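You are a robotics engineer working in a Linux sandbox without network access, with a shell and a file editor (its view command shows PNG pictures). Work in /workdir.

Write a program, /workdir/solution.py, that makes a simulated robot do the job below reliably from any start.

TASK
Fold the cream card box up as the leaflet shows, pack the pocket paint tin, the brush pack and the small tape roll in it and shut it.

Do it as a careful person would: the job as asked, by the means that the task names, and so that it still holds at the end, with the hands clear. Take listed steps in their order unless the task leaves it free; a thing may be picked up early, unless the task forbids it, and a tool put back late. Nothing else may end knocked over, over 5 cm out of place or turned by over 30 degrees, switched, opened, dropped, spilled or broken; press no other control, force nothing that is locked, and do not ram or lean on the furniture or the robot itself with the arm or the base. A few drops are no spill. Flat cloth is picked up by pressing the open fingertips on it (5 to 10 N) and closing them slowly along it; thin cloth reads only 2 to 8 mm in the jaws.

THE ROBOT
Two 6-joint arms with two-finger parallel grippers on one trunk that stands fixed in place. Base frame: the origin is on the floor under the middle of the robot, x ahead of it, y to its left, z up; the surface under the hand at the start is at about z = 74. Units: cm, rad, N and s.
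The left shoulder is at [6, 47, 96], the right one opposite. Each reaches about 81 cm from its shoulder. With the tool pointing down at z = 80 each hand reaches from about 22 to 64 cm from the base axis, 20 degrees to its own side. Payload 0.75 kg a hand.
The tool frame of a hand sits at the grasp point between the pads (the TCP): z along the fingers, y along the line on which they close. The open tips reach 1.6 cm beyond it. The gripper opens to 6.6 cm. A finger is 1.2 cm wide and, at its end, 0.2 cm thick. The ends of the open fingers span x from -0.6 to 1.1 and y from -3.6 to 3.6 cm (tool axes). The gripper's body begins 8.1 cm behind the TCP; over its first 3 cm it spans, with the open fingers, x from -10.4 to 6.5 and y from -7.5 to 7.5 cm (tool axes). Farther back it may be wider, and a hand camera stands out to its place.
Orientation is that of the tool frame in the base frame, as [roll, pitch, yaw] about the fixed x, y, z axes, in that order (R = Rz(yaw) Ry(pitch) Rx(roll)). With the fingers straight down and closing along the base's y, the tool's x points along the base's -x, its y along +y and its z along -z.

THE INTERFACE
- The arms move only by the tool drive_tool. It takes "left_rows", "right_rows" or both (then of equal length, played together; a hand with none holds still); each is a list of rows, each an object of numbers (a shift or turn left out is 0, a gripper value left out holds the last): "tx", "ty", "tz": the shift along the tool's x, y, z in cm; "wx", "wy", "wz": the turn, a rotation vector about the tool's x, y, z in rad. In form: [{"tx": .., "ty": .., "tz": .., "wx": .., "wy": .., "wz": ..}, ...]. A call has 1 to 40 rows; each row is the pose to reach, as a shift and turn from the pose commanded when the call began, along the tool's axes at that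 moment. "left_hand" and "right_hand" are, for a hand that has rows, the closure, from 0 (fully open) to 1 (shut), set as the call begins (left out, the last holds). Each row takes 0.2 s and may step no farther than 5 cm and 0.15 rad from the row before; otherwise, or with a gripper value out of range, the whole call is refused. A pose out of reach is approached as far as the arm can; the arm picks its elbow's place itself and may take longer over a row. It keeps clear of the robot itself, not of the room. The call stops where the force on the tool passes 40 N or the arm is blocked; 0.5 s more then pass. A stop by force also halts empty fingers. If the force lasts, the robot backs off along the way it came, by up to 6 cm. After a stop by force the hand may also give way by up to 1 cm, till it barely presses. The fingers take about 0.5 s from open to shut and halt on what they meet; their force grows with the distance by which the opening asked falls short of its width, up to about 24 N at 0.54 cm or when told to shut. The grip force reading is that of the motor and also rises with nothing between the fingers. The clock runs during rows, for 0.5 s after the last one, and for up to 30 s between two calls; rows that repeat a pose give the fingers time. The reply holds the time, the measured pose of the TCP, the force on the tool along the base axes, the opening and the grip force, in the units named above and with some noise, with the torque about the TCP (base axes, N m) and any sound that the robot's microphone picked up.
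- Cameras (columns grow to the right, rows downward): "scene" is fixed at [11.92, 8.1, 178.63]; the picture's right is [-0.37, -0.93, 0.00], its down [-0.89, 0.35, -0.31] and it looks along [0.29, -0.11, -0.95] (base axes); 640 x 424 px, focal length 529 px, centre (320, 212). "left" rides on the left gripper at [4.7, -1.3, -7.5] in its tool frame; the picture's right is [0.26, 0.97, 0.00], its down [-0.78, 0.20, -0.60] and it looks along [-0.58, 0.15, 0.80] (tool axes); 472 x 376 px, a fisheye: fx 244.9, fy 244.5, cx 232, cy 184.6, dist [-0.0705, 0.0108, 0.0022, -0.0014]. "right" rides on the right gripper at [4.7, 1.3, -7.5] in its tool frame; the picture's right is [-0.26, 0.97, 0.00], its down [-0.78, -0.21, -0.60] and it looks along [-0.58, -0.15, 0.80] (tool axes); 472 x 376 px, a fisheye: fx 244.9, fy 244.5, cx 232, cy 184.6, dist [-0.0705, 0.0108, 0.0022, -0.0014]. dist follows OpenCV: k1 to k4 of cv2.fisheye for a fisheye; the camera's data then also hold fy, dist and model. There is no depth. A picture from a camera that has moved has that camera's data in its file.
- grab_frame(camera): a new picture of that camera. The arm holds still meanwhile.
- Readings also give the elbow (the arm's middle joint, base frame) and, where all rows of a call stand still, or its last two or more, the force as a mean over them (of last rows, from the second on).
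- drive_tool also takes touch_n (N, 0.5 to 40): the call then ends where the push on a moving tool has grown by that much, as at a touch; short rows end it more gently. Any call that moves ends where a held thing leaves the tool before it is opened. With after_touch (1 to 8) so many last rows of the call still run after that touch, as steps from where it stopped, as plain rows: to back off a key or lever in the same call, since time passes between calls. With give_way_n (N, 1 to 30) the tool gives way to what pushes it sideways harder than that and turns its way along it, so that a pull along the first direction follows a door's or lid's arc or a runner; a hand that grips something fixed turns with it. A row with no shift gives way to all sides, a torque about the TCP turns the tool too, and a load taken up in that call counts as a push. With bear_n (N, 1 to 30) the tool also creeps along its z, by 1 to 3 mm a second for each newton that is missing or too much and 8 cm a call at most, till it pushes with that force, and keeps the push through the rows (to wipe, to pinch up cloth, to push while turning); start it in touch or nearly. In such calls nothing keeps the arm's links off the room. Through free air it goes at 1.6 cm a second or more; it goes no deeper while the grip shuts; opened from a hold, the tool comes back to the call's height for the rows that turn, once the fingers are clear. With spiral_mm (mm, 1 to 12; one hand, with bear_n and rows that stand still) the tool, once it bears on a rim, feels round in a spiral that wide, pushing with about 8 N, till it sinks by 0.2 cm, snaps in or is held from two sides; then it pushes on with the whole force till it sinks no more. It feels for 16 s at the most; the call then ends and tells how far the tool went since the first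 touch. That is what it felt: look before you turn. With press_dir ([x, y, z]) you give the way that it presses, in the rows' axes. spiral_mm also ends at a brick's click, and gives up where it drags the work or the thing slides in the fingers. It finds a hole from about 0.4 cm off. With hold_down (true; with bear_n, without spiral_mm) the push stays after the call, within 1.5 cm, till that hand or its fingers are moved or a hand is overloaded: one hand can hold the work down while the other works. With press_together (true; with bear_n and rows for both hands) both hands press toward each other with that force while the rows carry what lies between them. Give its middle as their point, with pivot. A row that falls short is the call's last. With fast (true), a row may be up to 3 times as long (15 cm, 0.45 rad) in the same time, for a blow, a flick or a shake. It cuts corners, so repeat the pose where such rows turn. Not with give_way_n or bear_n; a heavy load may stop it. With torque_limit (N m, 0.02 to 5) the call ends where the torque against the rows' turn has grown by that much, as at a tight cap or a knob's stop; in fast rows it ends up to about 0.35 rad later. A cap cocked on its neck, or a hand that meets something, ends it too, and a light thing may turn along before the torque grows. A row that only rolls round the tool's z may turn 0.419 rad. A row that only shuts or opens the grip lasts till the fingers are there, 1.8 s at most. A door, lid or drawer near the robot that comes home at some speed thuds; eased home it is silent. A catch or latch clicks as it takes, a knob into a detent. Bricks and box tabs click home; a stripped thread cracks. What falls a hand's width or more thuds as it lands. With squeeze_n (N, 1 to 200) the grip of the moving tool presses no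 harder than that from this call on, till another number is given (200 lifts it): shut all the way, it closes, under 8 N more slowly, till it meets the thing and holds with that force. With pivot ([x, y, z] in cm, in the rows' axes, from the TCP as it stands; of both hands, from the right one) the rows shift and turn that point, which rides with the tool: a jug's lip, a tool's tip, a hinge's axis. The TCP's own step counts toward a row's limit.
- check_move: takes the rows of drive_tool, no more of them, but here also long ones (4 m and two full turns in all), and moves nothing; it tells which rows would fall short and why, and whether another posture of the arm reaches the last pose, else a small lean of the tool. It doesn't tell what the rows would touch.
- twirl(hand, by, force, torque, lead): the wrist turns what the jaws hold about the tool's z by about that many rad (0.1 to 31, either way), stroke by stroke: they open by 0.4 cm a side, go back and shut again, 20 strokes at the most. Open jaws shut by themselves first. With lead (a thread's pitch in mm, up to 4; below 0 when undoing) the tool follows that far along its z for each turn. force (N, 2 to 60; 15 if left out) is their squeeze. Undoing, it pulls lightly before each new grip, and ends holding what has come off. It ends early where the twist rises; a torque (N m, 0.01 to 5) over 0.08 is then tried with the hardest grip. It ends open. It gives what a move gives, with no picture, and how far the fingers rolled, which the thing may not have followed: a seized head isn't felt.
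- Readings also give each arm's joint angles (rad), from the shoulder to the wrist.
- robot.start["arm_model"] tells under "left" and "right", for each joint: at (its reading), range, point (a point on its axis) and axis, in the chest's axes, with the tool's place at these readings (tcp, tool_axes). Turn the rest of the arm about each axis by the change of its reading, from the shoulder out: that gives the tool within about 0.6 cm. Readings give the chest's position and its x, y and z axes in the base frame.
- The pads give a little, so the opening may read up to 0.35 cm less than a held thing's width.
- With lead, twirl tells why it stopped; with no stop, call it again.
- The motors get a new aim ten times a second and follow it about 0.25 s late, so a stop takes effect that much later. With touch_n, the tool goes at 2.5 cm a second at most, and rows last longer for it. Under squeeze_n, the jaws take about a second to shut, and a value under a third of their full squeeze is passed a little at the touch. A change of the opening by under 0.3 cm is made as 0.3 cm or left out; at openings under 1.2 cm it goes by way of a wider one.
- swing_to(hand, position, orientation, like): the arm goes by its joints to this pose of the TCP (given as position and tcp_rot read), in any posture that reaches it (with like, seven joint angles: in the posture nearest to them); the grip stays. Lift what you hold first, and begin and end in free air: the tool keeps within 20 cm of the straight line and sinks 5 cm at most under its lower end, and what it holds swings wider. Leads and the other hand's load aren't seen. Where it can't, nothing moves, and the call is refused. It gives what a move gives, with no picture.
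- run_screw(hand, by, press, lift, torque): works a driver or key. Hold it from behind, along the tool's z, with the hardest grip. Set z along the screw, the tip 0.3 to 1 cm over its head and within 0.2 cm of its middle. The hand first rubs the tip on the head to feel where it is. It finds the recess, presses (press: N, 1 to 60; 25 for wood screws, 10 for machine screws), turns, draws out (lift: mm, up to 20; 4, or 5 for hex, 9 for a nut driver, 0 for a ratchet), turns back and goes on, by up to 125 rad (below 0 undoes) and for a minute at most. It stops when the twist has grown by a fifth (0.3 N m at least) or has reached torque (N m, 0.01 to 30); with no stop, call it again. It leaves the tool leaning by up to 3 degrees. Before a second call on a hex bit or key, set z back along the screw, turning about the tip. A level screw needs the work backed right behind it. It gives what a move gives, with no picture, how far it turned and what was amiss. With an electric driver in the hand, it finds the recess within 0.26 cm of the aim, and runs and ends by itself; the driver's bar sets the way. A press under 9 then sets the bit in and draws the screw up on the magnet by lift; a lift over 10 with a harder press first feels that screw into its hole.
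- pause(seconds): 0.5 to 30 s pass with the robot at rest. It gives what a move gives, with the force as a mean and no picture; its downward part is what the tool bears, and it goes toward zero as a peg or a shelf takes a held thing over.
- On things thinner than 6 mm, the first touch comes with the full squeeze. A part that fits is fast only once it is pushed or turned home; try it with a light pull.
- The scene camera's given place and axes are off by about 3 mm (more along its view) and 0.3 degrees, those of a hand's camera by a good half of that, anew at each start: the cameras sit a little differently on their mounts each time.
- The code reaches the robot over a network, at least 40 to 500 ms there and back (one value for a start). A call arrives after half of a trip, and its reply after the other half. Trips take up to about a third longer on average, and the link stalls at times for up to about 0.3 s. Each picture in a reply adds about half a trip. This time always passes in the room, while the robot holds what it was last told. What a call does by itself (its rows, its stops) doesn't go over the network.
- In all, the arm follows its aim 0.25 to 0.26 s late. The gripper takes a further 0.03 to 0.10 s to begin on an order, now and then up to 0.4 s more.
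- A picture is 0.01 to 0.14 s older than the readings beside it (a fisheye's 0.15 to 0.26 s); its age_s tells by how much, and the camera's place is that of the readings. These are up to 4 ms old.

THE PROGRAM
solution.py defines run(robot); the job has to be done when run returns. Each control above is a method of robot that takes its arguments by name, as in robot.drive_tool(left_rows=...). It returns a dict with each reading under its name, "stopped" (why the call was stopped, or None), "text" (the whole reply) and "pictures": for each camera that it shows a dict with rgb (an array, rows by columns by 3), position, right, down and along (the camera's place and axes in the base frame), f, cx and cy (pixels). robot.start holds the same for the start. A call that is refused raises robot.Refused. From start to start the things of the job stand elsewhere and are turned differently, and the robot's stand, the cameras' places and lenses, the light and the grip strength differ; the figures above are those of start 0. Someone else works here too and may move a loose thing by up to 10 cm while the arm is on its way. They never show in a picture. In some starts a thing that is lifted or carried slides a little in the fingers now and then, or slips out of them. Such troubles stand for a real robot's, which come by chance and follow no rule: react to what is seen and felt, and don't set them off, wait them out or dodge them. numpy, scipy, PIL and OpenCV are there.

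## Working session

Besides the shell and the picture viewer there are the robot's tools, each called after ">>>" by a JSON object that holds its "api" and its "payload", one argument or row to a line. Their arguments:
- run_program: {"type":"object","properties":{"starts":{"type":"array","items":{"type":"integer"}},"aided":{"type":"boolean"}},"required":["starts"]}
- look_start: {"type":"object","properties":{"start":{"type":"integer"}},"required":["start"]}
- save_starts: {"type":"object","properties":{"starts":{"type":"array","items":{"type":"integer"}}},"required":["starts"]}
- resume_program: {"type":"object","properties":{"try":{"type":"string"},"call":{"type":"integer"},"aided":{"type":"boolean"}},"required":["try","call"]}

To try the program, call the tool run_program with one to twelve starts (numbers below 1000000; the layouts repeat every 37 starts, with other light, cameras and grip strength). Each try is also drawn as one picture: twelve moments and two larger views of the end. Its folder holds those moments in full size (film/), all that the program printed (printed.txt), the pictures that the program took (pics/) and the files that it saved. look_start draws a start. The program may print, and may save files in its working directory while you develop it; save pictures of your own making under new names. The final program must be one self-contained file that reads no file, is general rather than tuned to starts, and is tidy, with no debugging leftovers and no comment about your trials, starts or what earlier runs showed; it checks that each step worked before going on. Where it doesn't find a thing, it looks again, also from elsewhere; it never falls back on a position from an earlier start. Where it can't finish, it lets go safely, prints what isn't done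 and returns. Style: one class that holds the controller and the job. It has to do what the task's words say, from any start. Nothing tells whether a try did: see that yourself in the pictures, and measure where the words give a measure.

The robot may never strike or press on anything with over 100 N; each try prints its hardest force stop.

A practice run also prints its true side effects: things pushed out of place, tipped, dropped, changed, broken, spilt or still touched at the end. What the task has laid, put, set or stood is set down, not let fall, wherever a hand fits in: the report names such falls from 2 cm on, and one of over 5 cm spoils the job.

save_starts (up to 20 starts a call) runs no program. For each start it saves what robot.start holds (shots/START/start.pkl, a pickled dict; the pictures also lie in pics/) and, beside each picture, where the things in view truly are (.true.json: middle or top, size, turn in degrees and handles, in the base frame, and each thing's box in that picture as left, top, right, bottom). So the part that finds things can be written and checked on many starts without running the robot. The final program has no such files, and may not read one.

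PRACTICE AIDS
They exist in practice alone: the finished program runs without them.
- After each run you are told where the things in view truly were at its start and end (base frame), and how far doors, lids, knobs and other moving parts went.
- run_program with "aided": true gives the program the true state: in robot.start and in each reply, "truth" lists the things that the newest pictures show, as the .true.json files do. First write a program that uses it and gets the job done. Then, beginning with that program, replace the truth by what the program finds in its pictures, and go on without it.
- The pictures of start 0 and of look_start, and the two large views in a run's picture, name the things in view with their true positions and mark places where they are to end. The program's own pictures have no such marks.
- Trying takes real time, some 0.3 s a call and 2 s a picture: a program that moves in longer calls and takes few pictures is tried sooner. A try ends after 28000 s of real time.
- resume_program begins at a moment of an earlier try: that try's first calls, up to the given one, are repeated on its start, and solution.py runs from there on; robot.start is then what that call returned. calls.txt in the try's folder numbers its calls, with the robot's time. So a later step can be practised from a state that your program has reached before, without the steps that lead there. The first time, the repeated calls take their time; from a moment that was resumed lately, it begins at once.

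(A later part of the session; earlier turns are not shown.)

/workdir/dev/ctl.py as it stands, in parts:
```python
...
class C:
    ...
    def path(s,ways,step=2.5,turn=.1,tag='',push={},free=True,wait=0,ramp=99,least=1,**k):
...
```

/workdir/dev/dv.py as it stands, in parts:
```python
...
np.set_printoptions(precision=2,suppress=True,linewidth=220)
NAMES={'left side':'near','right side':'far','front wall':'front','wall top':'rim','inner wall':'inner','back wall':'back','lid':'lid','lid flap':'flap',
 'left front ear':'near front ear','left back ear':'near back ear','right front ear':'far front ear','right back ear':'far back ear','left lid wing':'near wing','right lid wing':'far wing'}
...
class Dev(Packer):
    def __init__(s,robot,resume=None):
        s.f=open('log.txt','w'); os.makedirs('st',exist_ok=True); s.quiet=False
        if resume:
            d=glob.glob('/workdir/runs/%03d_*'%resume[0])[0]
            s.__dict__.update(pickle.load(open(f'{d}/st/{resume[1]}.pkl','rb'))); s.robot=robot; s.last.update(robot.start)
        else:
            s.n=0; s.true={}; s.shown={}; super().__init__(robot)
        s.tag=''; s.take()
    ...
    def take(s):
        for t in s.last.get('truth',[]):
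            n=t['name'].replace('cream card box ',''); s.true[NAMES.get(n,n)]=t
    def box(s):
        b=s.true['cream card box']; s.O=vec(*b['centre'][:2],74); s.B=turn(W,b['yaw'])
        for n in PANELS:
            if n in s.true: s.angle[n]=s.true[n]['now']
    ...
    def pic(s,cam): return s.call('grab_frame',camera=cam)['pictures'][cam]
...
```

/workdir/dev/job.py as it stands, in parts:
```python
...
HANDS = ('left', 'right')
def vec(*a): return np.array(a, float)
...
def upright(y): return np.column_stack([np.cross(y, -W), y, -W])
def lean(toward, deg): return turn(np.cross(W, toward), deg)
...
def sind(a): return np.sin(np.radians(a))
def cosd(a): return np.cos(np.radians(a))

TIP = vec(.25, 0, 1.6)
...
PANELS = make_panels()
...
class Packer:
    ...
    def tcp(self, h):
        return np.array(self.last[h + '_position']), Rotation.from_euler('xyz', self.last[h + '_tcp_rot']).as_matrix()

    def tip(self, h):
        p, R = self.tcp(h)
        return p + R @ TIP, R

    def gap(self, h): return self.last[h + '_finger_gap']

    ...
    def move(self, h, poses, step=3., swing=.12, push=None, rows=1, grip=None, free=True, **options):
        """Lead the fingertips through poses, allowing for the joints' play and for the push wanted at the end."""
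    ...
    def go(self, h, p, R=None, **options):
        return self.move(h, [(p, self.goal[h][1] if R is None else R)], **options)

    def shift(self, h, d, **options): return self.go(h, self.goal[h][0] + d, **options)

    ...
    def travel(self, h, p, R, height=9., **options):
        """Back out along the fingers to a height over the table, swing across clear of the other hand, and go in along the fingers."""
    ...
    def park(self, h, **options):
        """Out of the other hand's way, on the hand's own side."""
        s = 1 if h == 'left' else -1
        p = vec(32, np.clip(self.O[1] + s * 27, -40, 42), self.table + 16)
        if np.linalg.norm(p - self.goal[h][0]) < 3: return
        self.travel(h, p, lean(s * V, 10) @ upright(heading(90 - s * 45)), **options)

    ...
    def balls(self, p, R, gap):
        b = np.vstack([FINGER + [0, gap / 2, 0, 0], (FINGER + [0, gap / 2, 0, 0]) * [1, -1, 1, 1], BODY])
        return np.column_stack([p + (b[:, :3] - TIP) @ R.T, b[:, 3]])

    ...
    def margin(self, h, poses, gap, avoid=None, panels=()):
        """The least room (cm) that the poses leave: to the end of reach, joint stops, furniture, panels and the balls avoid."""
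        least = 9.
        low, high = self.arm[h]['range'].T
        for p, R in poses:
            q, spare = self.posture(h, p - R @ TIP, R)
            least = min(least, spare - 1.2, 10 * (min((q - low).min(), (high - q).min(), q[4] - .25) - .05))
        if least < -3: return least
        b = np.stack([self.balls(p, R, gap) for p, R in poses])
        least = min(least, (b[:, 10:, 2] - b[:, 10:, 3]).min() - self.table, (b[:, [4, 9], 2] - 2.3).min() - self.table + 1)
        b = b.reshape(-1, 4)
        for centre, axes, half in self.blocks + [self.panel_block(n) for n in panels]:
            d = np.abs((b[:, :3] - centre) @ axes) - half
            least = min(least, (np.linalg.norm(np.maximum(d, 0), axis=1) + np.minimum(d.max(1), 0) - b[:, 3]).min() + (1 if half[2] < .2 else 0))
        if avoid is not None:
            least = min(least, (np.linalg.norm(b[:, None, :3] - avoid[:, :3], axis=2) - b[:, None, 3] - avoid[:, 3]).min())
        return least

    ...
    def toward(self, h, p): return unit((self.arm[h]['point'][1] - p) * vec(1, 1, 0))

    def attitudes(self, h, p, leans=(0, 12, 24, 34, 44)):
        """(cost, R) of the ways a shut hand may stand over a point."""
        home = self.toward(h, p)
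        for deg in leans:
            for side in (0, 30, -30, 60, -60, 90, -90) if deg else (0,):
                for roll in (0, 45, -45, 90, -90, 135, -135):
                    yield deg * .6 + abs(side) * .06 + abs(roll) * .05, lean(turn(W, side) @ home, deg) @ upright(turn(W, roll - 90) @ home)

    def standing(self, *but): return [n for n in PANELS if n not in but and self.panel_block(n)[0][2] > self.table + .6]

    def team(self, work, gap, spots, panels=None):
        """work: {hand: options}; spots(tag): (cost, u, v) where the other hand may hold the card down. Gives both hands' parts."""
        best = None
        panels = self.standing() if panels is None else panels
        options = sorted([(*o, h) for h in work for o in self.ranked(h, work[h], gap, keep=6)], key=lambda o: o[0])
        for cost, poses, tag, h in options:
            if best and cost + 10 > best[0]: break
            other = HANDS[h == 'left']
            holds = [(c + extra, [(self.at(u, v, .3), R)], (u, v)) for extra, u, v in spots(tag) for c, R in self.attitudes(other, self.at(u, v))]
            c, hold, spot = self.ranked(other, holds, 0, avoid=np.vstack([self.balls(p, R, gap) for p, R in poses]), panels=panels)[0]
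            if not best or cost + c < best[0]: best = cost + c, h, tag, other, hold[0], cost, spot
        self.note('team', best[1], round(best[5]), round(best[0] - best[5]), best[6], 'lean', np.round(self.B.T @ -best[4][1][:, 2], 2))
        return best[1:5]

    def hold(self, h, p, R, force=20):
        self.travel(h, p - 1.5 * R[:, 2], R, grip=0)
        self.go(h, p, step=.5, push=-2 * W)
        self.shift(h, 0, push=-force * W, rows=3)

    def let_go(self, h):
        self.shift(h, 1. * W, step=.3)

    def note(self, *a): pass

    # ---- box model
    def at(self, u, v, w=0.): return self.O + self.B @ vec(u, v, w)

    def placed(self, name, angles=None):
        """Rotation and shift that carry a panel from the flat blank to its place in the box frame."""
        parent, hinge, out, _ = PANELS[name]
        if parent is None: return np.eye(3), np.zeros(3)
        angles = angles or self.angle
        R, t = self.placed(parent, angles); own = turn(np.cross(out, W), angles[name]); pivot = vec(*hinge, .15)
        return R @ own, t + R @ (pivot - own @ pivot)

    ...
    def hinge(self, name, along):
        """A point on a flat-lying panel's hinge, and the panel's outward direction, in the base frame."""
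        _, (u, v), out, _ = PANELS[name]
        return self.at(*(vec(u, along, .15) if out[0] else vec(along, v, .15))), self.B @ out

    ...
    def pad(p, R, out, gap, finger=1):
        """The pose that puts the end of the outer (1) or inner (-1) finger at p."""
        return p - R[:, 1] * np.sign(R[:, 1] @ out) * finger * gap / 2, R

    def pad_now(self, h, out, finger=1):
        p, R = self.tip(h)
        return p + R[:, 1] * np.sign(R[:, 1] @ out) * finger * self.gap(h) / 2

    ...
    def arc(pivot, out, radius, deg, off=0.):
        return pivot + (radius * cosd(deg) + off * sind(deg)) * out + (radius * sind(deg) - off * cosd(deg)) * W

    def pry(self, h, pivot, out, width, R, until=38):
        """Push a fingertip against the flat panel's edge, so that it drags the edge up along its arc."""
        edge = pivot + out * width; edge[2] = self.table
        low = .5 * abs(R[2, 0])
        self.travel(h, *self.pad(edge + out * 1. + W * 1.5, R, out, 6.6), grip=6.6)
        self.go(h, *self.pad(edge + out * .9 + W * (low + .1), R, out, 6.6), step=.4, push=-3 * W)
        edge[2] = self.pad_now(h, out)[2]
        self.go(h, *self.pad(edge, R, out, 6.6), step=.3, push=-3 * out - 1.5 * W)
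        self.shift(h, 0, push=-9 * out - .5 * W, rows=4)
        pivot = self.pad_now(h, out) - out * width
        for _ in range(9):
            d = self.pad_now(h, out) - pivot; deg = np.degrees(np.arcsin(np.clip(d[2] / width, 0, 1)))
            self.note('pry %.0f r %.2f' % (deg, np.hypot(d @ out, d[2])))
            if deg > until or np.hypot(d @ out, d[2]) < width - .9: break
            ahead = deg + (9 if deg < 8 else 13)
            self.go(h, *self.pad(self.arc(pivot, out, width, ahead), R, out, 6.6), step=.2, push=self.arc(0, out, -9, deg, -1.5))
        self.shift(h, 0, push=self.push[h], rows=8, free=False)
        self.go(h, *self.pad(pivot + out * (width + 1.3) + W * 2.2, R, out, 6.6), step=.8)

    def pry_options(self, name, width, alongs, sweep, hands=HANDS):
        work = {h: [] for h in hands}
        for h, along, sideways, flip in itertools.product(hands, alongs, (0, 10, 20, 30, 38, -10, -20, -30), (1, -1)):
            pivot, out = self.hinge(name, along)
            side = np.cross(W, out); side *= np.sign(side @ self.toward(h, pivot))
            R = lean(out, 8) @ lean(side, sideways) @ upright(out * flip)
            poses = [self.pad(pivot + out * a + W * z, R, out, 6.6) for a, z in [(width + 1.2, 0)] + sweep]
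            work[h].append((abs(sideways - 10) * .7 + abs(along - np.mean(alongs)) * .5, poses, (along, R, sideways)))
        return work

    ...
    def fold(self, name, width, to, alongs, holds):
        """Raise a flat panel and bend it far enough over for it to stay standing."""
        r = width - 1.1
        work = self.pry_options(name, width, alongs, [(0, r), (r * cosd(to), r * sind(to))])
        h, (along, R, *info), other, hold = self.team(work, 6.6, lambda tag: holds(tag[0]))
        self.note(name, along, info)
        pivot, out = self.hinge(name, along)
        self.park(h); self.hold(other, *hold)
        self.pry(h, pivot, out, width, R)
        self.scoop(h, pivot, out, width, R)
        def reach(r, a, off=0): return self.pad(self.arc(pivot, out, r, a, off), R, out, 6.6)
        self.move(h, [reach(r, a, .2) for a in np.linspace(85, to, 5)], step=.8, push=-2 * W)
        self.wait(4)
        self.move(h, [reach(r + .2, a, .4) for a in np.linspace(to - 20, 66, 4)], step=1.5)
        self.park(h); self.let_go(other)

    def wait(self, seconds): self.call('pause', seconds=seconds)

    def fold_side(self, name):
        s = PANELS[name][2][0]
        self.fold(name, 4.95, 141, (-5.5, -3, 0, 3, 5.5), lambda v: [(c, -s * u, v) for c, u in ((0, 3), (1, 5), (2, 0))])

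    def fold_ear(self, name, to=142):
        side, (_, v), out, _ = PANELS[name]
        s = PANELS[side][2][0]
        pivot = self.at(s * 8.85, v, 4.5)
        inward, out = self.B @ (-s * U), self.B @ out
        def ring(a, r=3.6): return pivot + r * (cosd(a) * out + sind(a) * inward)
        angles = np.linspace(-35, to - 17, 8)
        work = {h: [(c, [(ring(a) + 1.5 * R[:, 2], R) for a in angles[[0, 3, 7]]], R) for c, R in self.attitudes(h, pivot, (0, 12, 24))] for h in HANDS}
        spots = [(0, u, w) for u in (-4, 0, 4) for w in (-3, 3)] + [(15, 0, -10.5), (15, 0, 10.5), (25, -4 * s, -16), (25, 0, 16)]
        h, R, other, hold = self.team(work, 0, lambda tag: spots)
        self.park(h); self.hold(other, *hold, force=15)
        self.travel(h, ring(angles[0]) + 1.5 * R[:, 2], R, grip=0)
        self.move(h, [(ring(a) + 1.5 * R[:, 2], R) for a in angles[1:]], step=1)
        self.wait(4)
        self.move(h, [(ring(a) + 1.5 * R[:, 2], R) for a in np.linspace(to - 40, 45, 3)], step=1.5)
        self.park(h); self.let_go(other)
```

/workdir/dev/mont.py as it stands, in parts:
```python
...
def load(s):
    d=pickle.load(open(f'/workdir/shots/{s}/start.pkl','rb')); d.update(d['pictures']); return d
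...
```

```bash
cd /workdir/dev; cat > t3.py <<'E'
from dv import *
import sys
def show(run,calls,h,name,s):
    for n in calls:
        st=pickle.load(open(glob.glob('/workdir/runs/%03d_*'%run)[0]+f'/st/{n}.pkl','rb')); L=st['last']
        t={x['name'].replace('cream card box ',''):x for x in L['truth']}
        R=Rotation.from_euler('xyz',L[h+'_tcp_rot']).as_matrix(); p=np.array(L[h+'_position'])+R@TIP
        p=p+R[:,1]*np.sign(R[0,1]*s)*L[h+'_finger_gap']/2; a=t[name]['now']; b=t['cream card box']['centre']
        print(n,L['t'],'finger u %.2f v %.2f z %.2f'%(s*(p[0]-b[0]),p[1]-b[1],p[2]-74),'ang',a,'edge u %.2f z %.2f'%(8.65+4.95*cosd(a),4.95*sind(a)),'dz %.2f du %.2f'%(p[2]-74-4.95*sind(a),s*(p[0]-b[0])-8.65-4.95*cosd(a)),np.round(L[h+'_force']),L[h+'_finger_gap'],'tilt %.1f'%np.degrees(np.arcsin(R[0,2])))
show(11,[7,8,9,11,12,13,15,16,17,19,20,21,23],'right','left side',-1); print()
show(16,range(32,40),'right','left side',-1); print()
show(16,range(8,18),'left','right side',1)
E
python3 t3.py
```

```text
7 17.6 finger u 14.28 v -1.05 z 0.27 ang 0.0 edge u 13.60 z 0.00 dz 0.27 du 0.68 [-0.  2. 14.] 6.6 tilt 8.0
8 19.3 finger u 14.00 v -0.90 z 0.27 ang 0.0 edge u 13.60 z 0.00 dz 0.27 du 0.40 [-10. -15.   9.] 6.6 tilt 7.5
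9 21.5 finger u 13.82 v -0.97 z 0.25 ang 0.0 edge u 13.60 z 0.00 dz 0.25 du 0.22 [-16.  -9.   7.] 6.6 tilt 7.8
11 23.7 finger u 13.81 v -0.95 z 0.27 ang -0.0 edge u 13.60 z -0.00 dz 0.27 du 0.21 [-5. 10. -2.] 6.6 tilt 8.1
12 25.2 finger u 13.80 v -0.94 z 0.31 ang 0.2 edge u 13.60 z 0.02 dz 0.29 du 0.20 [-9.  4. -6.] 6.6 tilt 8.1
13 26.8 finger u 13.77 v -1.08 z 0.33 ang 0.8 edge u 13.60 z 0.07 dz 0.26 du 0.17 [-9.  4. -6.] 6.6 tilt 7.9
15 29.2 finger u 13.79 v -1.18 z 0.45 ang 2.1 edge u 13.60 z 0.18 dz 0.27 du 0.19 [-7.  6. -6.] 6.6 tilt 7.8
16 31.1 finger u 13.74 v -1.18 z 0.73 ang 5.8 edge u 13.57 z 0.50 dz 0.23 du 0.17 [-12.  -2.  -8.] 6.6 tilt 7.7
17 33.2 finger u 13.70 v -1.15 z 0.98 ang 8.4 edge u 13.55 z 0.72 dz 0.25 du 0.16 [-11.   2.  -8.] 6.6 tilt 7.6
19 36.3 finger u 13.58 v -1.15 z 1.50 ang 14.9 edge u 13.43 z 1.27 dz 0.22 du 0.15 [-9.  5. -8.] 6.6 tilt 7.6
20 39.2 finger u 13.21 v -1.15 z 2.48 ang 27.1 edge u 13.06 z 2.25 dz 0.22 du 0.16 [-12.   1.  -5.] 6.6 tilt 6.8
21 42.3 finger u 12.52 v -1.15 z 3.50 ang 41.6 edge u 12.35 z 3.29 dz 0.22 du 0.17 [-19. -14.   5.] 6.6 tilt 6.1
23 45.7 finger u 12.04 v -0.52 z 4.13 ang 50.3 edge u 11.81 z 3.81 dz 0.32 du 0.22 [-24. -19.  14.] 6.6 tilt 6.5

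32 86.9 finger u 14.71 v 0.13 z 0.32 ang 0.0 edge u 13.60 z 0.00 dz 0.32 du 1.11 [ 1.  1. 14.] 6.6 tilt 7.4
33 88.9 finger u 13.86 v -0.11 z 0.30 ang 0.0 edge u 13.60 z 0.00 dz 0.30 du 0.26 [ -7. -11.   4.] 6.6 tilt 7.3
34 90.9 finger u 13.80 v -0.03 z 0.30 ang 0.0 edge u 13.60 z 0.00 dz 0.30 du 0.20 [-10.  -4.   5.] 6.6 tilt 7.7
35 92.9 finger u 13.75 v -0.05 z 0.64 ang 4.0 edge u 13.59 z 0.35 dz 0.30 du 0.16 [-11.  -1.  -7.] 6.6 tilt 7.6
36 94.4 finger u 13.73 v -0.08 z 0.90 ang 6.9 edge u 13.56 z 0.59 dz 0.30 du 0.16 [-8.  4. -6.] 6.6 tilt 7.6
37 96.0 finger u 13.72 v -0.03 z 1.04 ang 8.7 edge u 13.54 z 0.75 dz 0.29 du 0.18 [-8.  7. -7.] 6.6 tilt 7.7
38 97.8 finger u 13.55 v -0.05 z 1.68 ang 16.4 edge u 13.40 z 1.40 dz 0.28 du 0.15 [-11.  -1.  -8.] 6.6 tilt 7.5
39 99.7 finger u 11.51 v -0.66 z 2.64 ang 1.7 edge u 13.60 z 0.15 dz 2.49 du -2.09 [ 1.  2. -5.] 6.6 tilt 9.0

8 24.6 finger u 14.09 v 5.24 z 0.28 ang 0.0 edge u 13.60 z 0.00 dz 0.28 du 0.49 [ 5.  1. 15.] 6.45 tilt -7.3
9 26.5 finger u 13.55 v 5.31 z 0.35 ang 0.0 edge u 13.60 z 0.00 dz 0.35 du -0.05 [17. -5.  0.] 6.6 tilt -6.7
10 28.5 finger u 13.46 v 5.22 z 0.33 ang -0.0 edge u 13.60 z -0.00 dz 0.33 du -0.14 [7. 5. 6.] 6.6 tilt -7.3
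11 30.6 finger u 13.37 v 5.40 z 0.88 ang 6.3 edge u 13.57 z 0.54 dz 0.34 du -0.20 [21. -5. -6.] 6.6 tilt -8.0
12 32.4 finger u 13.28 v 5.51 z 0.99 ang 7.6 edge u 13.56 z 0.65 dz 0.33 du -0.27 [24. -8. -5.] 6.6 tilt -8.0
13 33.7 finger u 13.31 v 5.62 z 1.03 ang 8.1 edge u 13.55 z 0.70 dz 0.33 du -0.24 [17. -4. -6.] 6.6 tilt -8.1
14 35.3 finger u 13.16 v 5.60 z 1.35 ang 12.0 edge u 13.49 z 1.03 dz 0.32 du -0.33 [25. -7. -6.] 6.6 tilt -8.1
15 36.8 finger u 13.21 v 5.72 z 1.37 ang 12.2 edge u 13.49 z 1.05 dz 0.32 du -0.28 [11.  2. -5.] 6.6 tilt -8.4
16 38.2 finger u 13.10 v 5.82 z 1.50 ang 13.8 edge u 13.46 z 1.18 dz 0.31 du -0.36 [25. -8. -6.] 6.6 tilt -8.3
17 39.6 finger u 12.08 v 4.70 z 1.87 ang 0.0 edge u 13.60 z 0.00 dz 1.87 du -1.52 [ 0. -2. -3.] 6.6 tilt -9.5
```

```bash
cd /workdir/dev; python3 - <<'E'
s=open('job.py').read()
old=s[s.index("    def pry(self"):s.index("    def pry_options(self")]
new='''    def pry(self, h, pivot, out, width, R, until=45, squeeze=4, down=6, ff=7, step=.3):
        """Let the jaws press a fingertip against the flat panel's edge, so that it drags the edge up along its arc."""
        edge = pivot + out * width; edge[2] = self.table
        self.travel(h, *self.pad(edge + out * .8 + W * 1.5, R, out, 6.6), grip=6.6, squeeze_n=200)
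        self.go(h, *self.pad(edge + out * .7 + W * (.5 * abs(R[2, 0]) + .1), R, out, 6.6), step=.4, push=-down * W)
        edge[2] = self.pad_now(h, out)[2]
        self.go(h, *self.pad(edge + out * .1, R, out, 6.6), step=.3, push=-down * W - down * out)
        self.shift(h, 0, push=-ff * out - down * W / 2, rows=8, grip=0, squeeze_n=squeeze)
        pivot, gap = self.pad_now(h, out) - out * width, self.gap(h)
        self.goal[h] = self.tip(h)[0], R
        def report():
            d = self.pad_now(h, out) - pivot
            self.note('pry %.0f r %.2f gap %.2f grip %.1f' % (np.degrees(np.arctan2(d[2], d @ out)), np.hypot(d @ out, d[2]), self.gap(h), self.last[h + '_grasp_force']))
        report()
        for a0, a1 in ((0, 22), (22, until)):
            self.move(h, [self.pad(self.arc(pivot, out, width, a), R, out, gap) for a in np.linspace(a0, a1, 4)[1:]], step=step, push=self.arc(0, out, -ff, a1 - 8, -1.5))
            report()
        self.shift(h, 0, push=self.push[h], rows=8, free=False)
        caught = self.gap(h) > 2
        self.go(h, *self.pad(pivot + out * (width + 1.) + W * 2.2, R, out, 6.6), step=.8, grip=6.6, squeeze_n=200)
        return caught

'''
s=s.replace(old,new)
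s=s.replace("R = lean(out, 8) @ lean(side, sideways)","R = lean(out, 7) @ lean(side, sideways)")
s=s.replace("""        self.pry(h, pivot, out, width, R)
        self.scoop""","""        for k in (dict(), dict(squeeze=2.5, ff=5), dict(squeeze=6, ff=10)):
            if self.pry(h, pivot, out, width, R, **k): break
        self.scoop""")
open('job.py','w').write(s)
E
cd ..; cat > solution.py <<'E'
import sys,time; sys.path.insert(0,'/workdir/dev')
from dv import *
def run(robot):
    c=Dev(robot); c.box()
    c.park('left'); c.park('right'); c.pic('scene')
    for n in ('far','near'): c.fold_side(n); c.box()
    c.park('left'); c.park('right'); c.pic('scene')
E
```

```text
(no output)
```

>>> {"api": "run_program", "payload": {
  "starts": [13],
  "aided": true
}}

```text
start 13: the program ran to its end; ended at 163 s after 58 calls; force stops 0; side effects: none; picture: runs/017_start13/film.png
truly, at the start (base frame, cm): cream card box middle [39.9, 2.0, 74.1], turned 0.0 degrees; pocket paint tin middle [62.4, -29.0, 74.8], turned -166.0 degrees; cream card box inside top [39.9, 2.2, 74.3], turned 0.0 degrees; brush pack middle [41.8, -26.2, 74.8], turned 32.0 degrees; small tape roll middle [28.0, -22.1, 74.9], turned 157.0 degrees; cream card box left side middle [28.8, 2.1, 74.1], turned to 0.0 degrees (shut 90.0, open 0.0); cream card box front wall middle [39.9, -8.6, 74.1], turned to -0.0 degrees (shut 90.0, open 0.0); cream card box back wall middle [39.9, 12.7, 74.1], turned to -0.0 degrees (shut 90.0, open 0.0); cream card box left front ear middle [28.8, -8.7, 74.1], turned to -0.0 degrees (shut 90.0, open 0.0); cream card box left back ear middle [28.8, 12.7, 74.1], turned to 0.0 degrees (shut 90.0, open 0.0); cream card box wall top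 middle [39.9, -11.4, 74.1], turned to -0.0 degrees (shut 90.0, open 0.0); cream card box right side middle [51.0, 2.0, 74.1], turned to 0.0 degrees (shut 90.0, open 0.0); cream card box inner wall middle [39.9, -14.1, 74.1], turned to 0.0 degrees (shut 90.0, open 0.0); cream card box right front ear middle [51.0, -8.7, 74.1], turned to -0.0 degrees (shut 90.0, open 0.0); cream card box right back ear middle [51.0, 12.6, 74.1], turned to 0.0 degrees (shut 90.0, open 0.0); cream card box lid middle [40.0, 22.8, 74.1], turned to 0.0 degrees (shut 90.0, open 0.0)
truly, at the end (base frame, cm): cream card box middle [36.6, 2.1, 74.2], turned -1.0 degrees; pocket paint tin middle [62.4, -29.0, 74.8], turned -166.0 degrees; cream card box inside top [36.6, 2.3, 74.3], turned -1.0 degrees; brush pack middle [41.8, -26.2, 74.8], turned 32.0 degrees; small tape roll middle [28.0, -22.1, 74.9], turned 157.0 degrees; cream card box lid flap middle [37.1, 32.5, 74.1], turned to -0.0 degrees (shut 90.0, open 0.0); cream card box left lid wing middle [26.9, 23.3, 74.2], turned to 0.0 degrees (shut 90.0, open 0.0); cream card box lid middle [37.0, 22.8, 74.1], turned to 0.0 degrees (shut 90.0, open 0.0); cream card box inner wall middle [36.3, -14.1, 74.2], turned to -0.0 degrees (shut 90.0, open 0.0); grey paint pot middle [30.5, 43.8, 75.2], turned 90.0 degrees; cream card box wall top middle [36.3, -11.3, 74.2], turned to -0.0 degrees (shut 90.0, open 0.0); violet paint pot middle [37.1, 43.8, 75.2], turned 90.0 degrees; cream card box front wall middle [36.4, -8.5, 74.2], turned to 0.0 degrees (shut 90.0, open 0.0); cream card box right lid wing middle [47.1, 22.9, 74.2], turned to 0.0 degrees (shut 90.0, open 0.0); cream card box left front ear middle [25.3, -8.4, 74.2], turned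 to 0.0 degrees (shut 90.0, open 0.0); ochre paint pot middle [43.7, 43.8, 75.2], turned 90.0 degrees
truly, parts that move: cream card box left side turns from 90 (shut) to 0 (open) degrees: 0 at the start, 0 to 0 on the way, 0 at the end; cream card box front wall turns from 90 (shut) to 0 (open) degrees: -0 at the start, -0 to -0 on the way, 0 at the end; cream card box back wall turns from 90 (shut) to 0 (open) degrees: -0 at the start, -0 to 1 on the way, 0 at the end; cream card box left front ear turns from 90 (shut) to 0 (open) degrees: -0 at the start, -0 to -0 on the way, 0 at the end; cream card box left back ear turns from 90 (shut) to 0 (open) degrees: 0 at the start, 0 to 1.3 on the way, 1.2 at the end; cream card box wall top turns from 90 (shut) to 0 (open) degrees: -0 at the start, -0 to -0 on the way, -0 at the end; cream card box right side turns from 90 (shut) to 0 (open) degrees: 0 at the start, 0 to 127.9 on the way, 50.6 at the end; cream card box inner wall turns from 90 (shut) to 0 (open) degrees: 0 at the start, 0 to 0 on the way, -0 at the end
```

```bash
cd /workdir/dev; ./lg 200| sed 's/np.float64//g' | cut -c1-150
```

```text
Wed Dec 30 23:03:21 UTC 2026
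/workdir/runs/017_start13
#1  l -8.0,26.9,15.7 e-0.1,-0.1,-0.3 F7,-5,-0 g6.6 | B=39.9,2.0,0.0/0/0
#2  r -7.8,-27.1,15.8 e0.1,-0.1,-0.2 F2,0,4 g6.6 | 
#3  pic scene | 
    team left 18 18 ((-5.0), 5.5) lean [-0.19 -0.36  0.91]
    far 5.5 [30]
#4  r -5.1,4.7,1.1 e0.2,-0.2,-0.6 F-6,-11,4 g0.0 | 
#5  r -4.9,5.6,0.7 e0.1,0.1,0.4 F-6,-12,11 g0.0 | B=40.1,2.6,0.0/0/0
#6  r -4.9,5.7,0.7 e0.1,0.2,0.4 F6,11,29 g0.0 | 
#7  l 10.9,5.4,2.0 e-0.2,-0.1,0.1 F-11,7,4 g6.6 | 
#8  l 10.9,5.8,0.7 e-0.1,0.3,-0.0 F2,0,18 g6.4 | B=40.0,2.6,0.0/0/0
#9  l 10.4,5.8,0.7 e-0.0,0.3,0.0 F20,-5,6 g6.6 | 
#10  l 10.4,5.8,0.7 e-0.0,0.3,0.0 F1,7,8 g6.3 | 
    pry 0 r 4.95 gap 6.33 grip 3.9
#11  l 10.0,6.5,2.1 e-0.1,0.7,-0.5 F25,-7,-5 g5.7 | F=17 B=39.6,2.8,0.0/2/0
    pry 18 r 4.41 gap 5.70 grip 6.6
#12  l 9.2,6.6,3.9 e0.2,0.8,-0.3 F21,-4,1 g5.1 | F=42
    pry 47 r 4.52 gap 5.12 grip 5.0
#13  l 9.1,6.5,4.1 e0.1,0.7,-0.1 F3,5,0 g5.0 | F=43
#14  l 11.2,5.8,2.6 e-0.1,-0.0,-0.3 F-13,7,2 g6.5 | F=19
#15  l 11.3,5.4,1.0 e0.1,-0.1,-0.1 F-11,8,4 g6.5 | 
#16  l 7.2,5.7,3.3 e-0.1,0.2,-0.2 F15,-8,-4 g6.6 | F=58
#17  l 2.9,5.8,3.4 e0.4,0.3,0.3 F12,-8,-2 g6.6 | F=128
#18 wait | 
#19  l 7.3,5.7,4.2 e-0.1,0.2,0.1 F-11,6,3 g6.5 | F=74
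#20  l -8.0,27.1,16.2 e-0.1,0.1,0.2 F7,-6,-2 g6.5 | 
#21  r -4.9,5.3,0.8 e0.1,-0.2,-0.5 F5,9,-5 g0.0 | B=39.7,2.6,0.1/2/0
    team right 0 30 ((5.0), 0) lean [-0.11  0.69  0.72]
    near 0 [10]
#22  r -9.0,-26.6,16.2 e-0.4,0.1,0.2 F7,5,-1 g0.0 | 
#23  l 5.5,0.9,1.4 e0.6,-0.1,0.0 F-5,5,6 g0.0 | bk=1 nb=1 F=68 fb=-2 B=39.2,2.2,0.2/2/1
#24  l 5.4,0.3,0.5 e0.4,0.3,0.2 F-6,8,10 g0.0 | bk=0 F=49 fb=-5 B=37.4,1.9,0.1/-1/0
#25  l 5.4,0.2,0.4 e0.4,0.2,0.1 F3,-1,25 g0.0 | F=48 B=37.4,1.9,0.0/0/0
#26  r -10.8,-0.6,1.5 e0.3,-0.6,-0.4 F-5,-9,3 g6.6 | 
#27  r -11.0,-0.0,0.9 e-0.0,-0.0,0.3 F-5,-10,19 g6.6 | 
#28  r -11.0,0.0,0.9 e-0.6,0.0,-0.1 F-15,-14,15 g6.6 | 
#29  r -8.9,-0.4,1.0 e1.5,-0.4,0.1 F-0,2,-0 g3.6 | 
    pry 0 r 4.95 gap 3.65 grip 0.1
#30  r -7.0,-0.7,2.7 e1.5,-0.3,-0.2 F-1,-0,-5 g0.0 | 
    pry 57 r 2.24 gap 0.00 grip 23.7
#31  r -6.1,-0.9,3.9 e1.3,-0.5,-0.6 F-2,-3,-3 g0.0 | B=37.3,1.9,0.0/0/0
    pry 83 r 3.16 gap 0.00 grip 24.4
#32  r -6.2,-0.9,4.0 e1.2,-0.5,-0.5 F5,7,-3 g0.0 | 
#33  r -8.4,-0.2,2.9 e0.0,0.2,-0.5 F2,3,2 g6.6 | 
#34  r -11.1,-0.4,1.6 e-0.0,-0.4,-0.3 F-4,-10,3 g6.6 | 
#35  r -11.2,0.0,1.0 e-0.2,0.0,0.4 F-11,-18,20 g6.6 | 
#36  r -10.6,0.1,1.0 e-0.1,0.1,-0.0 F-12,-9,10 g6.6 | 
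#37  r -9.3,-0.4,1.0 e1.1,-0.4,-0.0 F4,9,-2 g4.7 | 
    pry 0 r 4.95 gap 4.65 grip 0.0
#38  r -7.9,-0.6,2.9 e1.1,-0.2,0.1 F0,-1,-6 g0.0 | F=47
    pry 62 r 2.51 gap 0.00 grip 13.7
#39  r -7.0,-0.7,4.1 e0.9,-0.3,-0.3 F-1,-3,-5 g0.0 | 
    pry 85 r 3.48 gap 0.00 grip 13.7
#40  r -7.1,-0.9,3.9 e0.8,-0.6,-0.5 F7,11,-3 g0.0 | 
#41  r -9.4,-0.5,2.9 e-0.1,-0.1,-0.4 F7,12,-4 g6.6 | 
#42  r -11.1,-0.0,2.3 e0.1,-0.0,0.4 F-5,-9,3 g6.6 | 
#43  r -11.1,0.0,0.9 e-0.0,0.0,0.4 F-8,-14,17 g6.6 | 
#44  r -11.0,0.1,0.9 e-0.6,0.1,-0.0 F-18,-14,15 g6.6 | F=48
#45  r -9.3,-0.1,0.9 e1.1,-0.1,-0.0 F-8,-5,9 g5.2 | F=47
    pry 0 r 4.95 gap 5.25 grip 1.9
#46  r -6.8,-0.6,2.7 e2.1,-0.5,-0.1 F1,0,-4 g0.9 | 
    pry 82 r 2.07 gap 0.90 grip 0.0
#47  r -6.3,-0.8,3.5 e1.6,-0.7,-0.9 F-1,-2,-5 g0.0 | 
    pry 103 r 2.99 gap 0.00 grip 24.0
#48  r -6.4,-1.0,3.4 e1.5,-1.0,-1.0 F7,9,-4 g0.0 | B=37.3,1.9,0.0/-1/0
#49  r -9.6,-0.1,2.6 e0.0,-0.1,-0.6 F7,12,-4 g6.6 | 
#50  r -11.2,0.3,1.5 e-0.1,0.3,0.4 F2,2,3 g6.6 | 
#51  r -6.9,-0.0,3.7 e0.4,-0.0,0.2 F-7,-11,1 g6.6 | 
#52  r -2.9,-0.1,2.8 e-0.3,-0.1,-0.4 F-9,-12,1 g6.6 | 
#53 wait | 
#54  r -7.6,-0.2,3.8 e-0.2,-0.2,-0.3 F8,12,-4 g6.6 | 
#55  r -8.6,-26.1,16.4 e0.1,0.6,0.4 F8,5,-1 g6.6 | 
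#56  l 4.6,0.4,0.6 e-0.4,0.4,-0.7 F5,-3,-5 g0.0 | F=51 fb=-4 B=36.6,2.1,0.1/-1/0
#57  l -5.4,27.0,16.4 e-0.3,0.1,0.4 F8,-4,-2 g0.0 | 
#58  pic scene | 
```

```bash
cd /workdir/dev
python3 - <<'E'
s=open('job.py').read()
s=s.replace("""        for p, R in poses:
            q, spare""","""        for p, R, *_ in poses:
            q, spare""")
s=s.replace("b = np.stack([self.balls(p, R, gap) for p, R in poses])","b = np.stack([self.balls(*(*pose, gap)[:3]) for pose in poses])")
s=s.replace("avoid=np.vstack([self.balls(p, R, gap) for p, R in poses])","avoid=np.vstack([self.balls(*(*pose, gap)[:3]) for pose in poses])")
s=s.replace("+ (1 if half[2] < .2 else 0))","+ (.5 if half[2] < .2 else 0))")
old=s[s.index("    def hold(self"):s.index("    def let_go(self")]
new='''    def hold(self, h, p, R, force=20):
        p = p + W * (.5 * abs(R[2, 0]) + .2 * abs(R[2, 1]))
        self.travel(h, p + 2 * W, R, grip=0, squeeze_n=200)
        self.go(h, p + W * .8, step=.6)
        self.go(h, p, step=.3, push=-3 * W)
        self.shift(h, 0, push=-force * W, rows=3)

    def look(self, h): pass

'''
s=s.replace(old,new)
old=s[s.index("    def pry_options(self"):s.index("    def wait(self")]
new='''    def pry_options(self, name, width, alongs, sweep, hands=HANDS, aside=4.):
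        """The ways to pry a panel up at one place on its edge and then, nearer the hand's own side, lead the pad through sweep."""
        work = {h: [] for h in hands}
        for h, along, sideways, flip in itertools.product(hands, alongs, (0, 10, 20, 30, 38, -10, -20, -30), (1, -1)):
            pivot, out = self.hinge(name, along)
            side = np.cross(W, out); side *= np.sign(side @ self.toward(h, pivot))
            R = lean(out, 7) @ lean(side, sideways) @ upright(out * flip)
            then = np.clip(along + aside * np.sign(side @ (self.hinge(name, along + 1)[0] - pivot)), min(alongs), max(alongs))
            poses = [(*self.pad(pivot + out * a + W * z, R, out, 6.6), 6.6) for a, z in ((width + .8, 0), (width * .6, width * .7))]
            poses += [(*self.pad(self.hinge(name, then)[0] + out * a + W * z, R, out, 3.3), 3.3) for a, z in [(width + .8, .4)] + sweep]
            work[h].append((abs(sideways - 10) * .7 + abs(along - np.mean(alongs)) * .5, poses, (along, then, R, sideways)))
        return work

    def scoop(self, h, pivot, out, width, R):
        """Get behind a panel that has been pried up, and carry its edge along on the pad."""
        self.move(h, [self.pad(pivot + out * (width + 1) + W * z, R, out, 3.3) for z in (4.5, .7)], step=1.5, grip=3.3)
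        self.move(h, [self.pad(self.arc(pivot, out, width, a) - out * .2 - W * z, R, out, 3.3) for a, z in ((20, 1.1), (35, 1.4), (50, 1.5), (65, 1.5))], step=.6, push=-2 * out)

    def start_fold(self, name, width, alongs, sweep, holds, **options):
        h, (along, then, R, *info), other, hold = self.team(self.pry_options(name, width, alongs, sweep, **options), 6.6, lambda tag: holds(tag[0]))
        self.note(name, along, then, info)
        self.park(h); self.hold(other, *hold)
        for k in (dict(), dict(), dict(squeeze=6, ff=10)):
            self.look(h)
            if self.pry(h, *self.hinge(name, along), width, R, **k): break
        self.look(h)
        pivot, out = self.hinge(name, then)
        self.scoop(h, pivot, out, width, R)
        return h, other, pivot, out, R

    def fold(self, name, width, to, alongs, holds):
        """Raise a flat panel and bend it far enough over for it to stay standing."""
        r = width - 1.1
        h, other, pivot, out, R = self.start_fold(name, width, alongs, [(0, r), (r * cosd(to), r * sind(to))], holds)
        def reach(r, a, off=0): return self.pad(self.arc(pivot, out, r, a, off), R, out, 3.3)
        self.move(h, [reach(r, a, .2) for a in np.linspace(85, to, 5)], step=.8, push=-3 * W)
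        self.wait(4)
        self.move(h, [reach(r + .2, a, .4) for a in np.linspace(to - 20, 62, 4)], step=1.5)
        self.park(h); self.let_go(other)

    def raise_front(self):
        sweep = [(0, 1.5), (-4, 5.5), (-8.5, 6)]
        h, other, _, out, R = self.start_fold('inner', 4.64, (-2, 0, 2), sweep, lambda u: [(c, u, v) for c, v in ((0, 2), (2, 0), (2, 4))], hands=('right',), aside=0)
        u = (self.B.T @ (self.goal[h][0] - self.O))[0]
        def point(front, roll, r):
            M, t = self.placed('inner', dict(self.angle, front=front, rim=roll / 2, inner=roll / 2))
            return self.pad(self.at(*(M @ vec(u, -13.76 - r, -.1) + t)), R, out, 3.3)
        for a in ((15, 62, 3.2), (30, 60, 3), (45, 60, 2.8), (60, 60, 2.6), (75, 65, 2.6), (90, 70, 2.6), (90, 90, 2.6), (90, 110, 2.8)):
            self.move(h, [point(*a)], step=.8)
        self.wait(4)
        self.pic('right'); self.pic('left')
        self.move(h, [point(*a) for a in ((88, 70, 3), (60, 55, 3), (40, 50, 3))], step=1.5)
        self.pic('right'); self.pic('left')

'''
s=s.replace(old,new)
s=s.replace("self.fold(name, 4.95, 141,","self.fold(name, 4.95, 145,").replace("((0, 3), (1, 5), (2, 0))","((0, 3), (1, 5), (0, 1), (1, -1))")
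s=s.replace("""        pivot = self.at(s * 8.85, v, 4.5)
        inward, out = self.B @ (-s * U), self.B @ out
        def ring(a, r=3.6): return pivot + r * (cosd(a) * out + sind(a) * inward)
""","""        def ring(a, r=3.6): return self.at(*(vec(s * 8.85, v, 4.5) + r * (cosd(a) * out - sind(a) * s * U)))
""").replace("self.attitudes(h, pivot, (0, 12, 24))","self.attitudes(h, ring(0), (0, 12, 24))").replace("self.hold(other, *hold, force=15)","self.hold(other, *hold, force=15); self.look(h)").replace("np.linspace(-35, to - 17, 8)","np.linspace(-45, to - 17, 8)")
open('job.py','w').write(s)
s=open('dv.py').read()
s+="    def look(s,h): s.box()\n"
open('dv.py','w').write(s)
E
cd ..; cat > solution.py <<'E'
import sys,time; sys.path.insert(0,'/workdir/dev')
from dv import *
def run(robot):
    c=Dev(robot); c.box(); c.quiet=True
    c.park('left'); c.park('right'); c.pic('scene')
    for n in ('far','near'): c.fold_side(n); c.box()
    for n in PANELS:
        if 'ear' in n.split(): c.note(n); c.fold_ear(n); c.box()
    c.park('left'); c.park('right'); c.pic('scene'); c.quiet=False
    c.raise_front()
E
```

```text
(no output)
```

>>> {"api": "run_program", "payload": {
  "starts": [13],
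  "aided": true
}}

```text
start 13: the program ran to its end; ended at 329 s after 115 calls; force stops 0; side effects: kit box is still touched; kit box inner is still touched; picture: runs/018_start13/film.png
truly, at the start (base frame, cm): cream card box middle [39.9, 2.0, 74.1], turned 0.0 degrees; pocket paint tin middle [62.4, -29.0, 74.8], turned -166.0 degrees; cream card box inside top [39.9, 2.2, 74.3], turned 0.0 degrees; brush pack middle [41.8, -26.2, 74.8], turned 32.0 degrees; small tape roll middle [28.0, -22.1, 74.9], turned 157.0 degrees; cream card box left side middle [28.8, 2.1, 74.1], turned to 0.0 degrees (shut 90.0, open 0.0); cream card box front wall middle [39.9, -8.6, 74.1], turned to -0.0 degrees (shut 90.0, open 0.0); cream card box back wall middle [39.9, 12.7, 74.1], turned to -0.0 degrees (shut 90.0, open 0.0); cream card box left front ear middle [28.8, -8.7, 74.1], turned to -0.0 degrees (shut 90.0, open 0.0); cream card box left back ear middle [28.8, 12.7, 74.1], turned to 0.0 degrees (shut 90.0, open 0.0); cream card box wall top middle [39.9, -11.4, 74.1], turned to -0.0 degrees (shut 90.0, open 0.0); cream card box right side middle [51.0, 2.0, 74.1], turned to 0.0 degrees (shut 90.0, open 0.0); cream card box inner wall middle [39.9, -14.1, 74.1], turned to 0.0 degrees (shut 90.0, open 0.0); cream card box right front ear middle [51.0, -8.7, 74.1], turned to -0.0 degrees (shut 90.0, open 0.0); cream card box right back ear middle [51.0, 12.6, 74.1], turned to 0.0 degrees (shut 90.0, open 0.0); cream card box lid middle [40.0, 22.8, 74.1], turned to 0.0 degrees (shut 90.0, open 0.0)
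truly, at the end (base frame, cm): cream card box middle [37.7, 1.8, 74.1], turned -5.0 degrees; pocket paint tin middle [62.4, -29.0, 74.8], turned -166.0 degrees; cream card box inside top [37.7, 2.0, 74.3], turned -5.0 degrees; brush pack middle [41.8, -26.2, 74.8], turned 32.0 degrees; small tape roll middle [28.0, -22.1, 74.9], turned 157.0 degrees; cream card box inner wall middle [36.8, -9.3, 80.3], turned to 65.9 degrees (shut 90.0, open 0.0); cream card box wall top middle [36.7, -10.0, 77.8], turned to 3.1 degrees (shut 90.0, open 0.0); cream card box back wall middle [38.6, 12.4, 74.1], turned to 0.0 degrees (shut 90.0, open 0.0); cream card box front wall middle [36.9, -8.0, 75.9], turned to 44.3 degrees (shut 90.0, open 0.0); cream card box right back ear middle [46.4, 9.3, 77.8], turned to 82.5 degrees (shut 90.0, open 0.0); cream card box right front ear middle [44.9, -6.8, 77.9], turned to 85.3 degrees (shut 90.0, open 0.0); cream card box right side middle [47.9, 1.0, 76.1], turned to 51.7 degrees (shut 90.0, open 0.0); cream card box left side middle [26.6, 2.8, 74.3], turned to 3.7 degrees (shut 90.0, open 0.0); cream card box left back ear middle [27.5, 13.3, 74.4], turned to 1.2 degrees (shut 90.0, open 0.0); cream card box left front ear middle [25.8, -7.9, 74.3], turned to 0.3 degrees (shut 90.0, open 0.0); cream card box lid middle [39.4, 22.5, 74.1], turned to -0.0 degrees (shut 90.0, open 0.0)
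truly, parts that move: cream card box left side turns from 90 (shut) to 0 (open) degrees: 0 at the start, 0 to 18.5 on the way, 3.7 at the end; cream card box front wall turns from 90 (shut) to 0 (open) degrees: -0 at the start, -7.9 to 85.9 on the way, 44.3 at the end; cream card box back wall turns from 90 (shut) to 0 (open) degrees: -0 at the start, -0 to 1.9 on the way, 0 at the end; cream card box left front ear turns from 90 (shut) to 0 (open) degrees: -0 at the start, -0 to 0.3 on the way, 0.3 at the end; cream card box left back ear turns from 90 (shut) to 0 (open) degrees: 0 at the start, 0 to 1.5 on the way, 1.2 at the end; cream card box wall top turns from 90 (shut) to 0 (open) degrees: -0 at the start, -0.2 to 15 on the way, 3.1 at the end; cream card box right side turns from 90 (shut) to 0 (open) degrees: 0 at the start, 0 to 135 on the way, 51.7 at the end; cream card box inner wall turns from 90 (shut) to 0 (open) degrees: 0 at the start, 0 to 112.9 on the way, 65.9 at the end
```

```bash
cd /workdir/dev; cat > lg <<'E'
#!/bin/bash
d=$(ls -d /workdir/runs/[0-9]* | tail -1); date; echo $d; sed 's/np.float64//g' $d/log.txt | grep -v '| B=[^ ]*$' | tail -n ${1:-150} | cut -c1-${2:-150}
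E
./lg
```

```text
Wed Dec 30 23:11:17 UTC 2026
/workdir/runs/018_start13
    team left 23 10 ((-5.0), 3) lean [-0.1  -0.18  0.98]
    far 3 5.5 [30]
    pry 0 r 4.95 gap 6.38 grip 5.1
#12  l 10.0,3.8,2.3 e0.1,0.7,-0.3 F18,-4,-4 g5.5 | F=19 B=39.6,2.4,0.0/2/0
    pry 20 r 4.53 gap 5.55 grip 7.2
#13  l 9.1,3.9,4.1 e0.3,0.7,-0.2 F23,-5,1 g5.1 | F=44 B=39.5,2.4,0.0/2/0
    pry 47 r 4.60 gap 5.12 grip 5.0
#14  l 7.5,2.3,4.4 e-1.4,-0.8,0.1 F-3,1,-0 g2.9 | F=18
#17  l 9.3,5.6,3.7 e0.4,0.0,0.3 F16,-8,-2 g3.4 | F=61
#18  l 4.5,5.7,3.2 e0.5,0.1,0.5 F10,-5,2 g3.3 | F=135 ff=-1 fb=-1
#20  l 9.3,5.6,3.7 e0.0,0.0,0.0 F-10,6,2 g3.3 | F=78
    team right 2 16 ((5.0), 3) lean [0.07 0.2  0.98]
    near 3 -1.0 [10]
    pry 0 r 4.95 gap 6.38 grip 5.3
#32  r -10.6,3.1,1.3 e-0.3,0.0,-1.2 F-9,-1,-8 g6.3 | N=7
    pry 7 r 4.90 gap 6.35 grip 4.5
#33  r -10.3,3.1,2.2 e-1.1,0.1,-2.0 F-13,-1,-8 g6.4 | N=18 B=39.5,2.4,0.0/2/0
    pry 18 r 4.88 gap 6.38 grip 5.0
#34  r -8.1,2.2,3.0 e1.1,-0.9,-1.2 F6,13,-4 g4.1 | N=4 B=39.6,2.4,0.0/2/0
    near front ear
    team right 2 4 (4, 3) lean [0. 0. 1.]
    near back ear
    team left 2 12 (4, -3) lean [-0.13 -0.16  0.98]
    far front ear
    team right 9 7 (-4, 3) lean [0. 0. 1.]
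#69  r 11.1,-9.9,2.9 e-0.4,0.2,-0.2 F-10,-10,3 g0.0 | ff=1
#70  r 8.5,-7.7,3.5 e2.5,-2.3,0.5 F-6,-22,7 g0.0 | fr=-5 bk=1 nb=1 rim=3 F=106 in=2 ff=22 B=38.8,2.4,0.2/2/1
#71 wait | ff=21
#72  r 6.0,-8.9,3.5 e-0.4,1.2,0.4 F16,10,1 g0.0 | fr=-8 bk=2 nb=2 rim=4 F=112 B=37.6,1.8,0.3/-3/2
#73  r -8.2,-26.3,15.8 e-0.5,0.5,-0.2 F7,6,-2 g0.0 | fr=0 bk=0 nb=1 rim=1 F=78 ff=7 B=37.3,1.5,0.0/-6/0
    far back ear
    team left 0 7 (-4, -3) lean [0. 0. 1.]
#75  l -8.9,26.1,16.2 e-0.5,-0.2,0.2 F7,-5,-1 g0.0 | in=1
#81  l 6.3,6.2,3.4 e0.4,0.5,0.4 F-10,9,2 g0.0 | fr=1 rim=0 F=88 fb=142 B=37.6,1.9,0.0/-5/0
#82 wait | F=86
#83  l 6.0,10.2,2.6 e-0.3,-0.2,-0.4 F11,-8,-4 g0.0 | F=77 fb=83
    team right 0 18 (0, 4) lean [-0.09  0.4   0.91]
    inner 0 0.0 [10]
#88  l 0.0,4.2,2.8 e0.0,0.2,0.3 F-5,5,3 g0.0 | 
#89  l 0.2,3.8,1.1 e0.2,-0.2,-0.2 F-5,6,4 g0.0 | 
#91  l -0.2,3.9,0.6 e-0.2,-0.1,0.1 F-4,1,30 g0.0 | 
#92  r -0.2,-16.1,2.0 e-0.2,-0.2,0.1 F-5,-6,4 g6.6 | 
#93  r -0.2,-16.0,0.5 e-0.2,-0.2,-0.1 F-7,-12,14 g6.6 | 
#94  r -0.1,-15.9,0.5 e-0.1,-0.7,-0.1 F-13,-28,24 g6.6 | 
#95  r -0.0,-14.9,0.5 e-0.0,0.3,0.0 F-9,-20,10 g6.2 | 
    pry 0 r 4.64 gap 6.20 grip 5.9
#96  r 0.1,-14.8,1.9 e0.1,-0.2,-0.4 F-2,-15,-6 g6.2 | fr=3 rim=6 F=76 in=6
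    pry 17 r 4.70 gap 6.22 grip 6.2
#97  r 0.2,-13.8,3.9 e0.2,-0.2,0.1 F-0,-11,1 g5.2 | fr=0 rim=15 in=36 B=37.6,1.8,0.0/-5/0
    pry 49 r 4.51 gap 5.17 grip 4.4
#98  r 0.1,-13.1,4.0 e0.1,0.5,0.2 F7,2,-0 g5.1 | rim=13 F=73 in=47 ff=8
#99  r -0.1,-15.9,2.6 e-0.0,-0.2,-0.1 F6,9,-4 g6.6 | fr=1 rim=2 F=71 in=23
#100  r -0.0,-17.7,1.2 e-0.0,0.0,0.1 F1,1,5 g3.3 | fr=0 rim=0 in=18
#101  r 0.3,-14.2,3.1 e0.3,-0.3,0.0 F-3,-11,4 g3.4 | fr=1 rim=10 in=44 ff=9 B=37.7,1.9,0.0/-5/0
#102  r 0.1,-13.2,4.6 e0.1,-0.5,-0.6 F1,-3,-8 g3.3 | fr=10 rim=11 F=46 in=48 ff=18
#103  r 0.0,-11.6,6.1 e0.0,-0.3,-0.3 F-2,-10,-2 g3.4 | fr=22 rim=13 F=40 in=50 ff=29
#104  r -0.0,-9.5,7.7 e-0.0,0.2,0.4 F-7,-14,2 g3.4 | fr=42 rim=12 F=38 in=48 ff=51
#105  r -0.0,-7.5,8.2 e-0.0,0.3,0.5 F-5,-13,6 g3.4 | fr=56 rim=13 F=33 in=51 ff=70
#106  r -0.0,-5.4,8.0 e-0.0,0.3,0.3 F-6,-11,7 g3.3 | fr=68 rim=14 F=31 in=60 ff=90
#107  r -0.1,-3.6,7.2 e-0.1,0.2,0.3 F-7,-11,6 g3.3 | fr=82 F=30 in=66 ff=110
#108  r -0.1,-3.0,6.5 e-0.1,0.4,0.5 F-4,-5,10 g3.2 | fr=86 in=77 ff=123
#109  r -0.1,-3.3,4.6 e-0.1,-0.1,-0.3 F-5,-7,8 g3.3 | F=45 in=111 ff=145
#110 wait | rim=13 F=46 in=113 fb=82
#111  pic right | 
#113  r -0.2,-11.3,6.4 e-0.2,-0.5,-0.7 F5,10,-4 g3.3 | fr=44 rim=3 F=52 in=66 ff=85
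#114  pic right | 
#115  pic left | 
```

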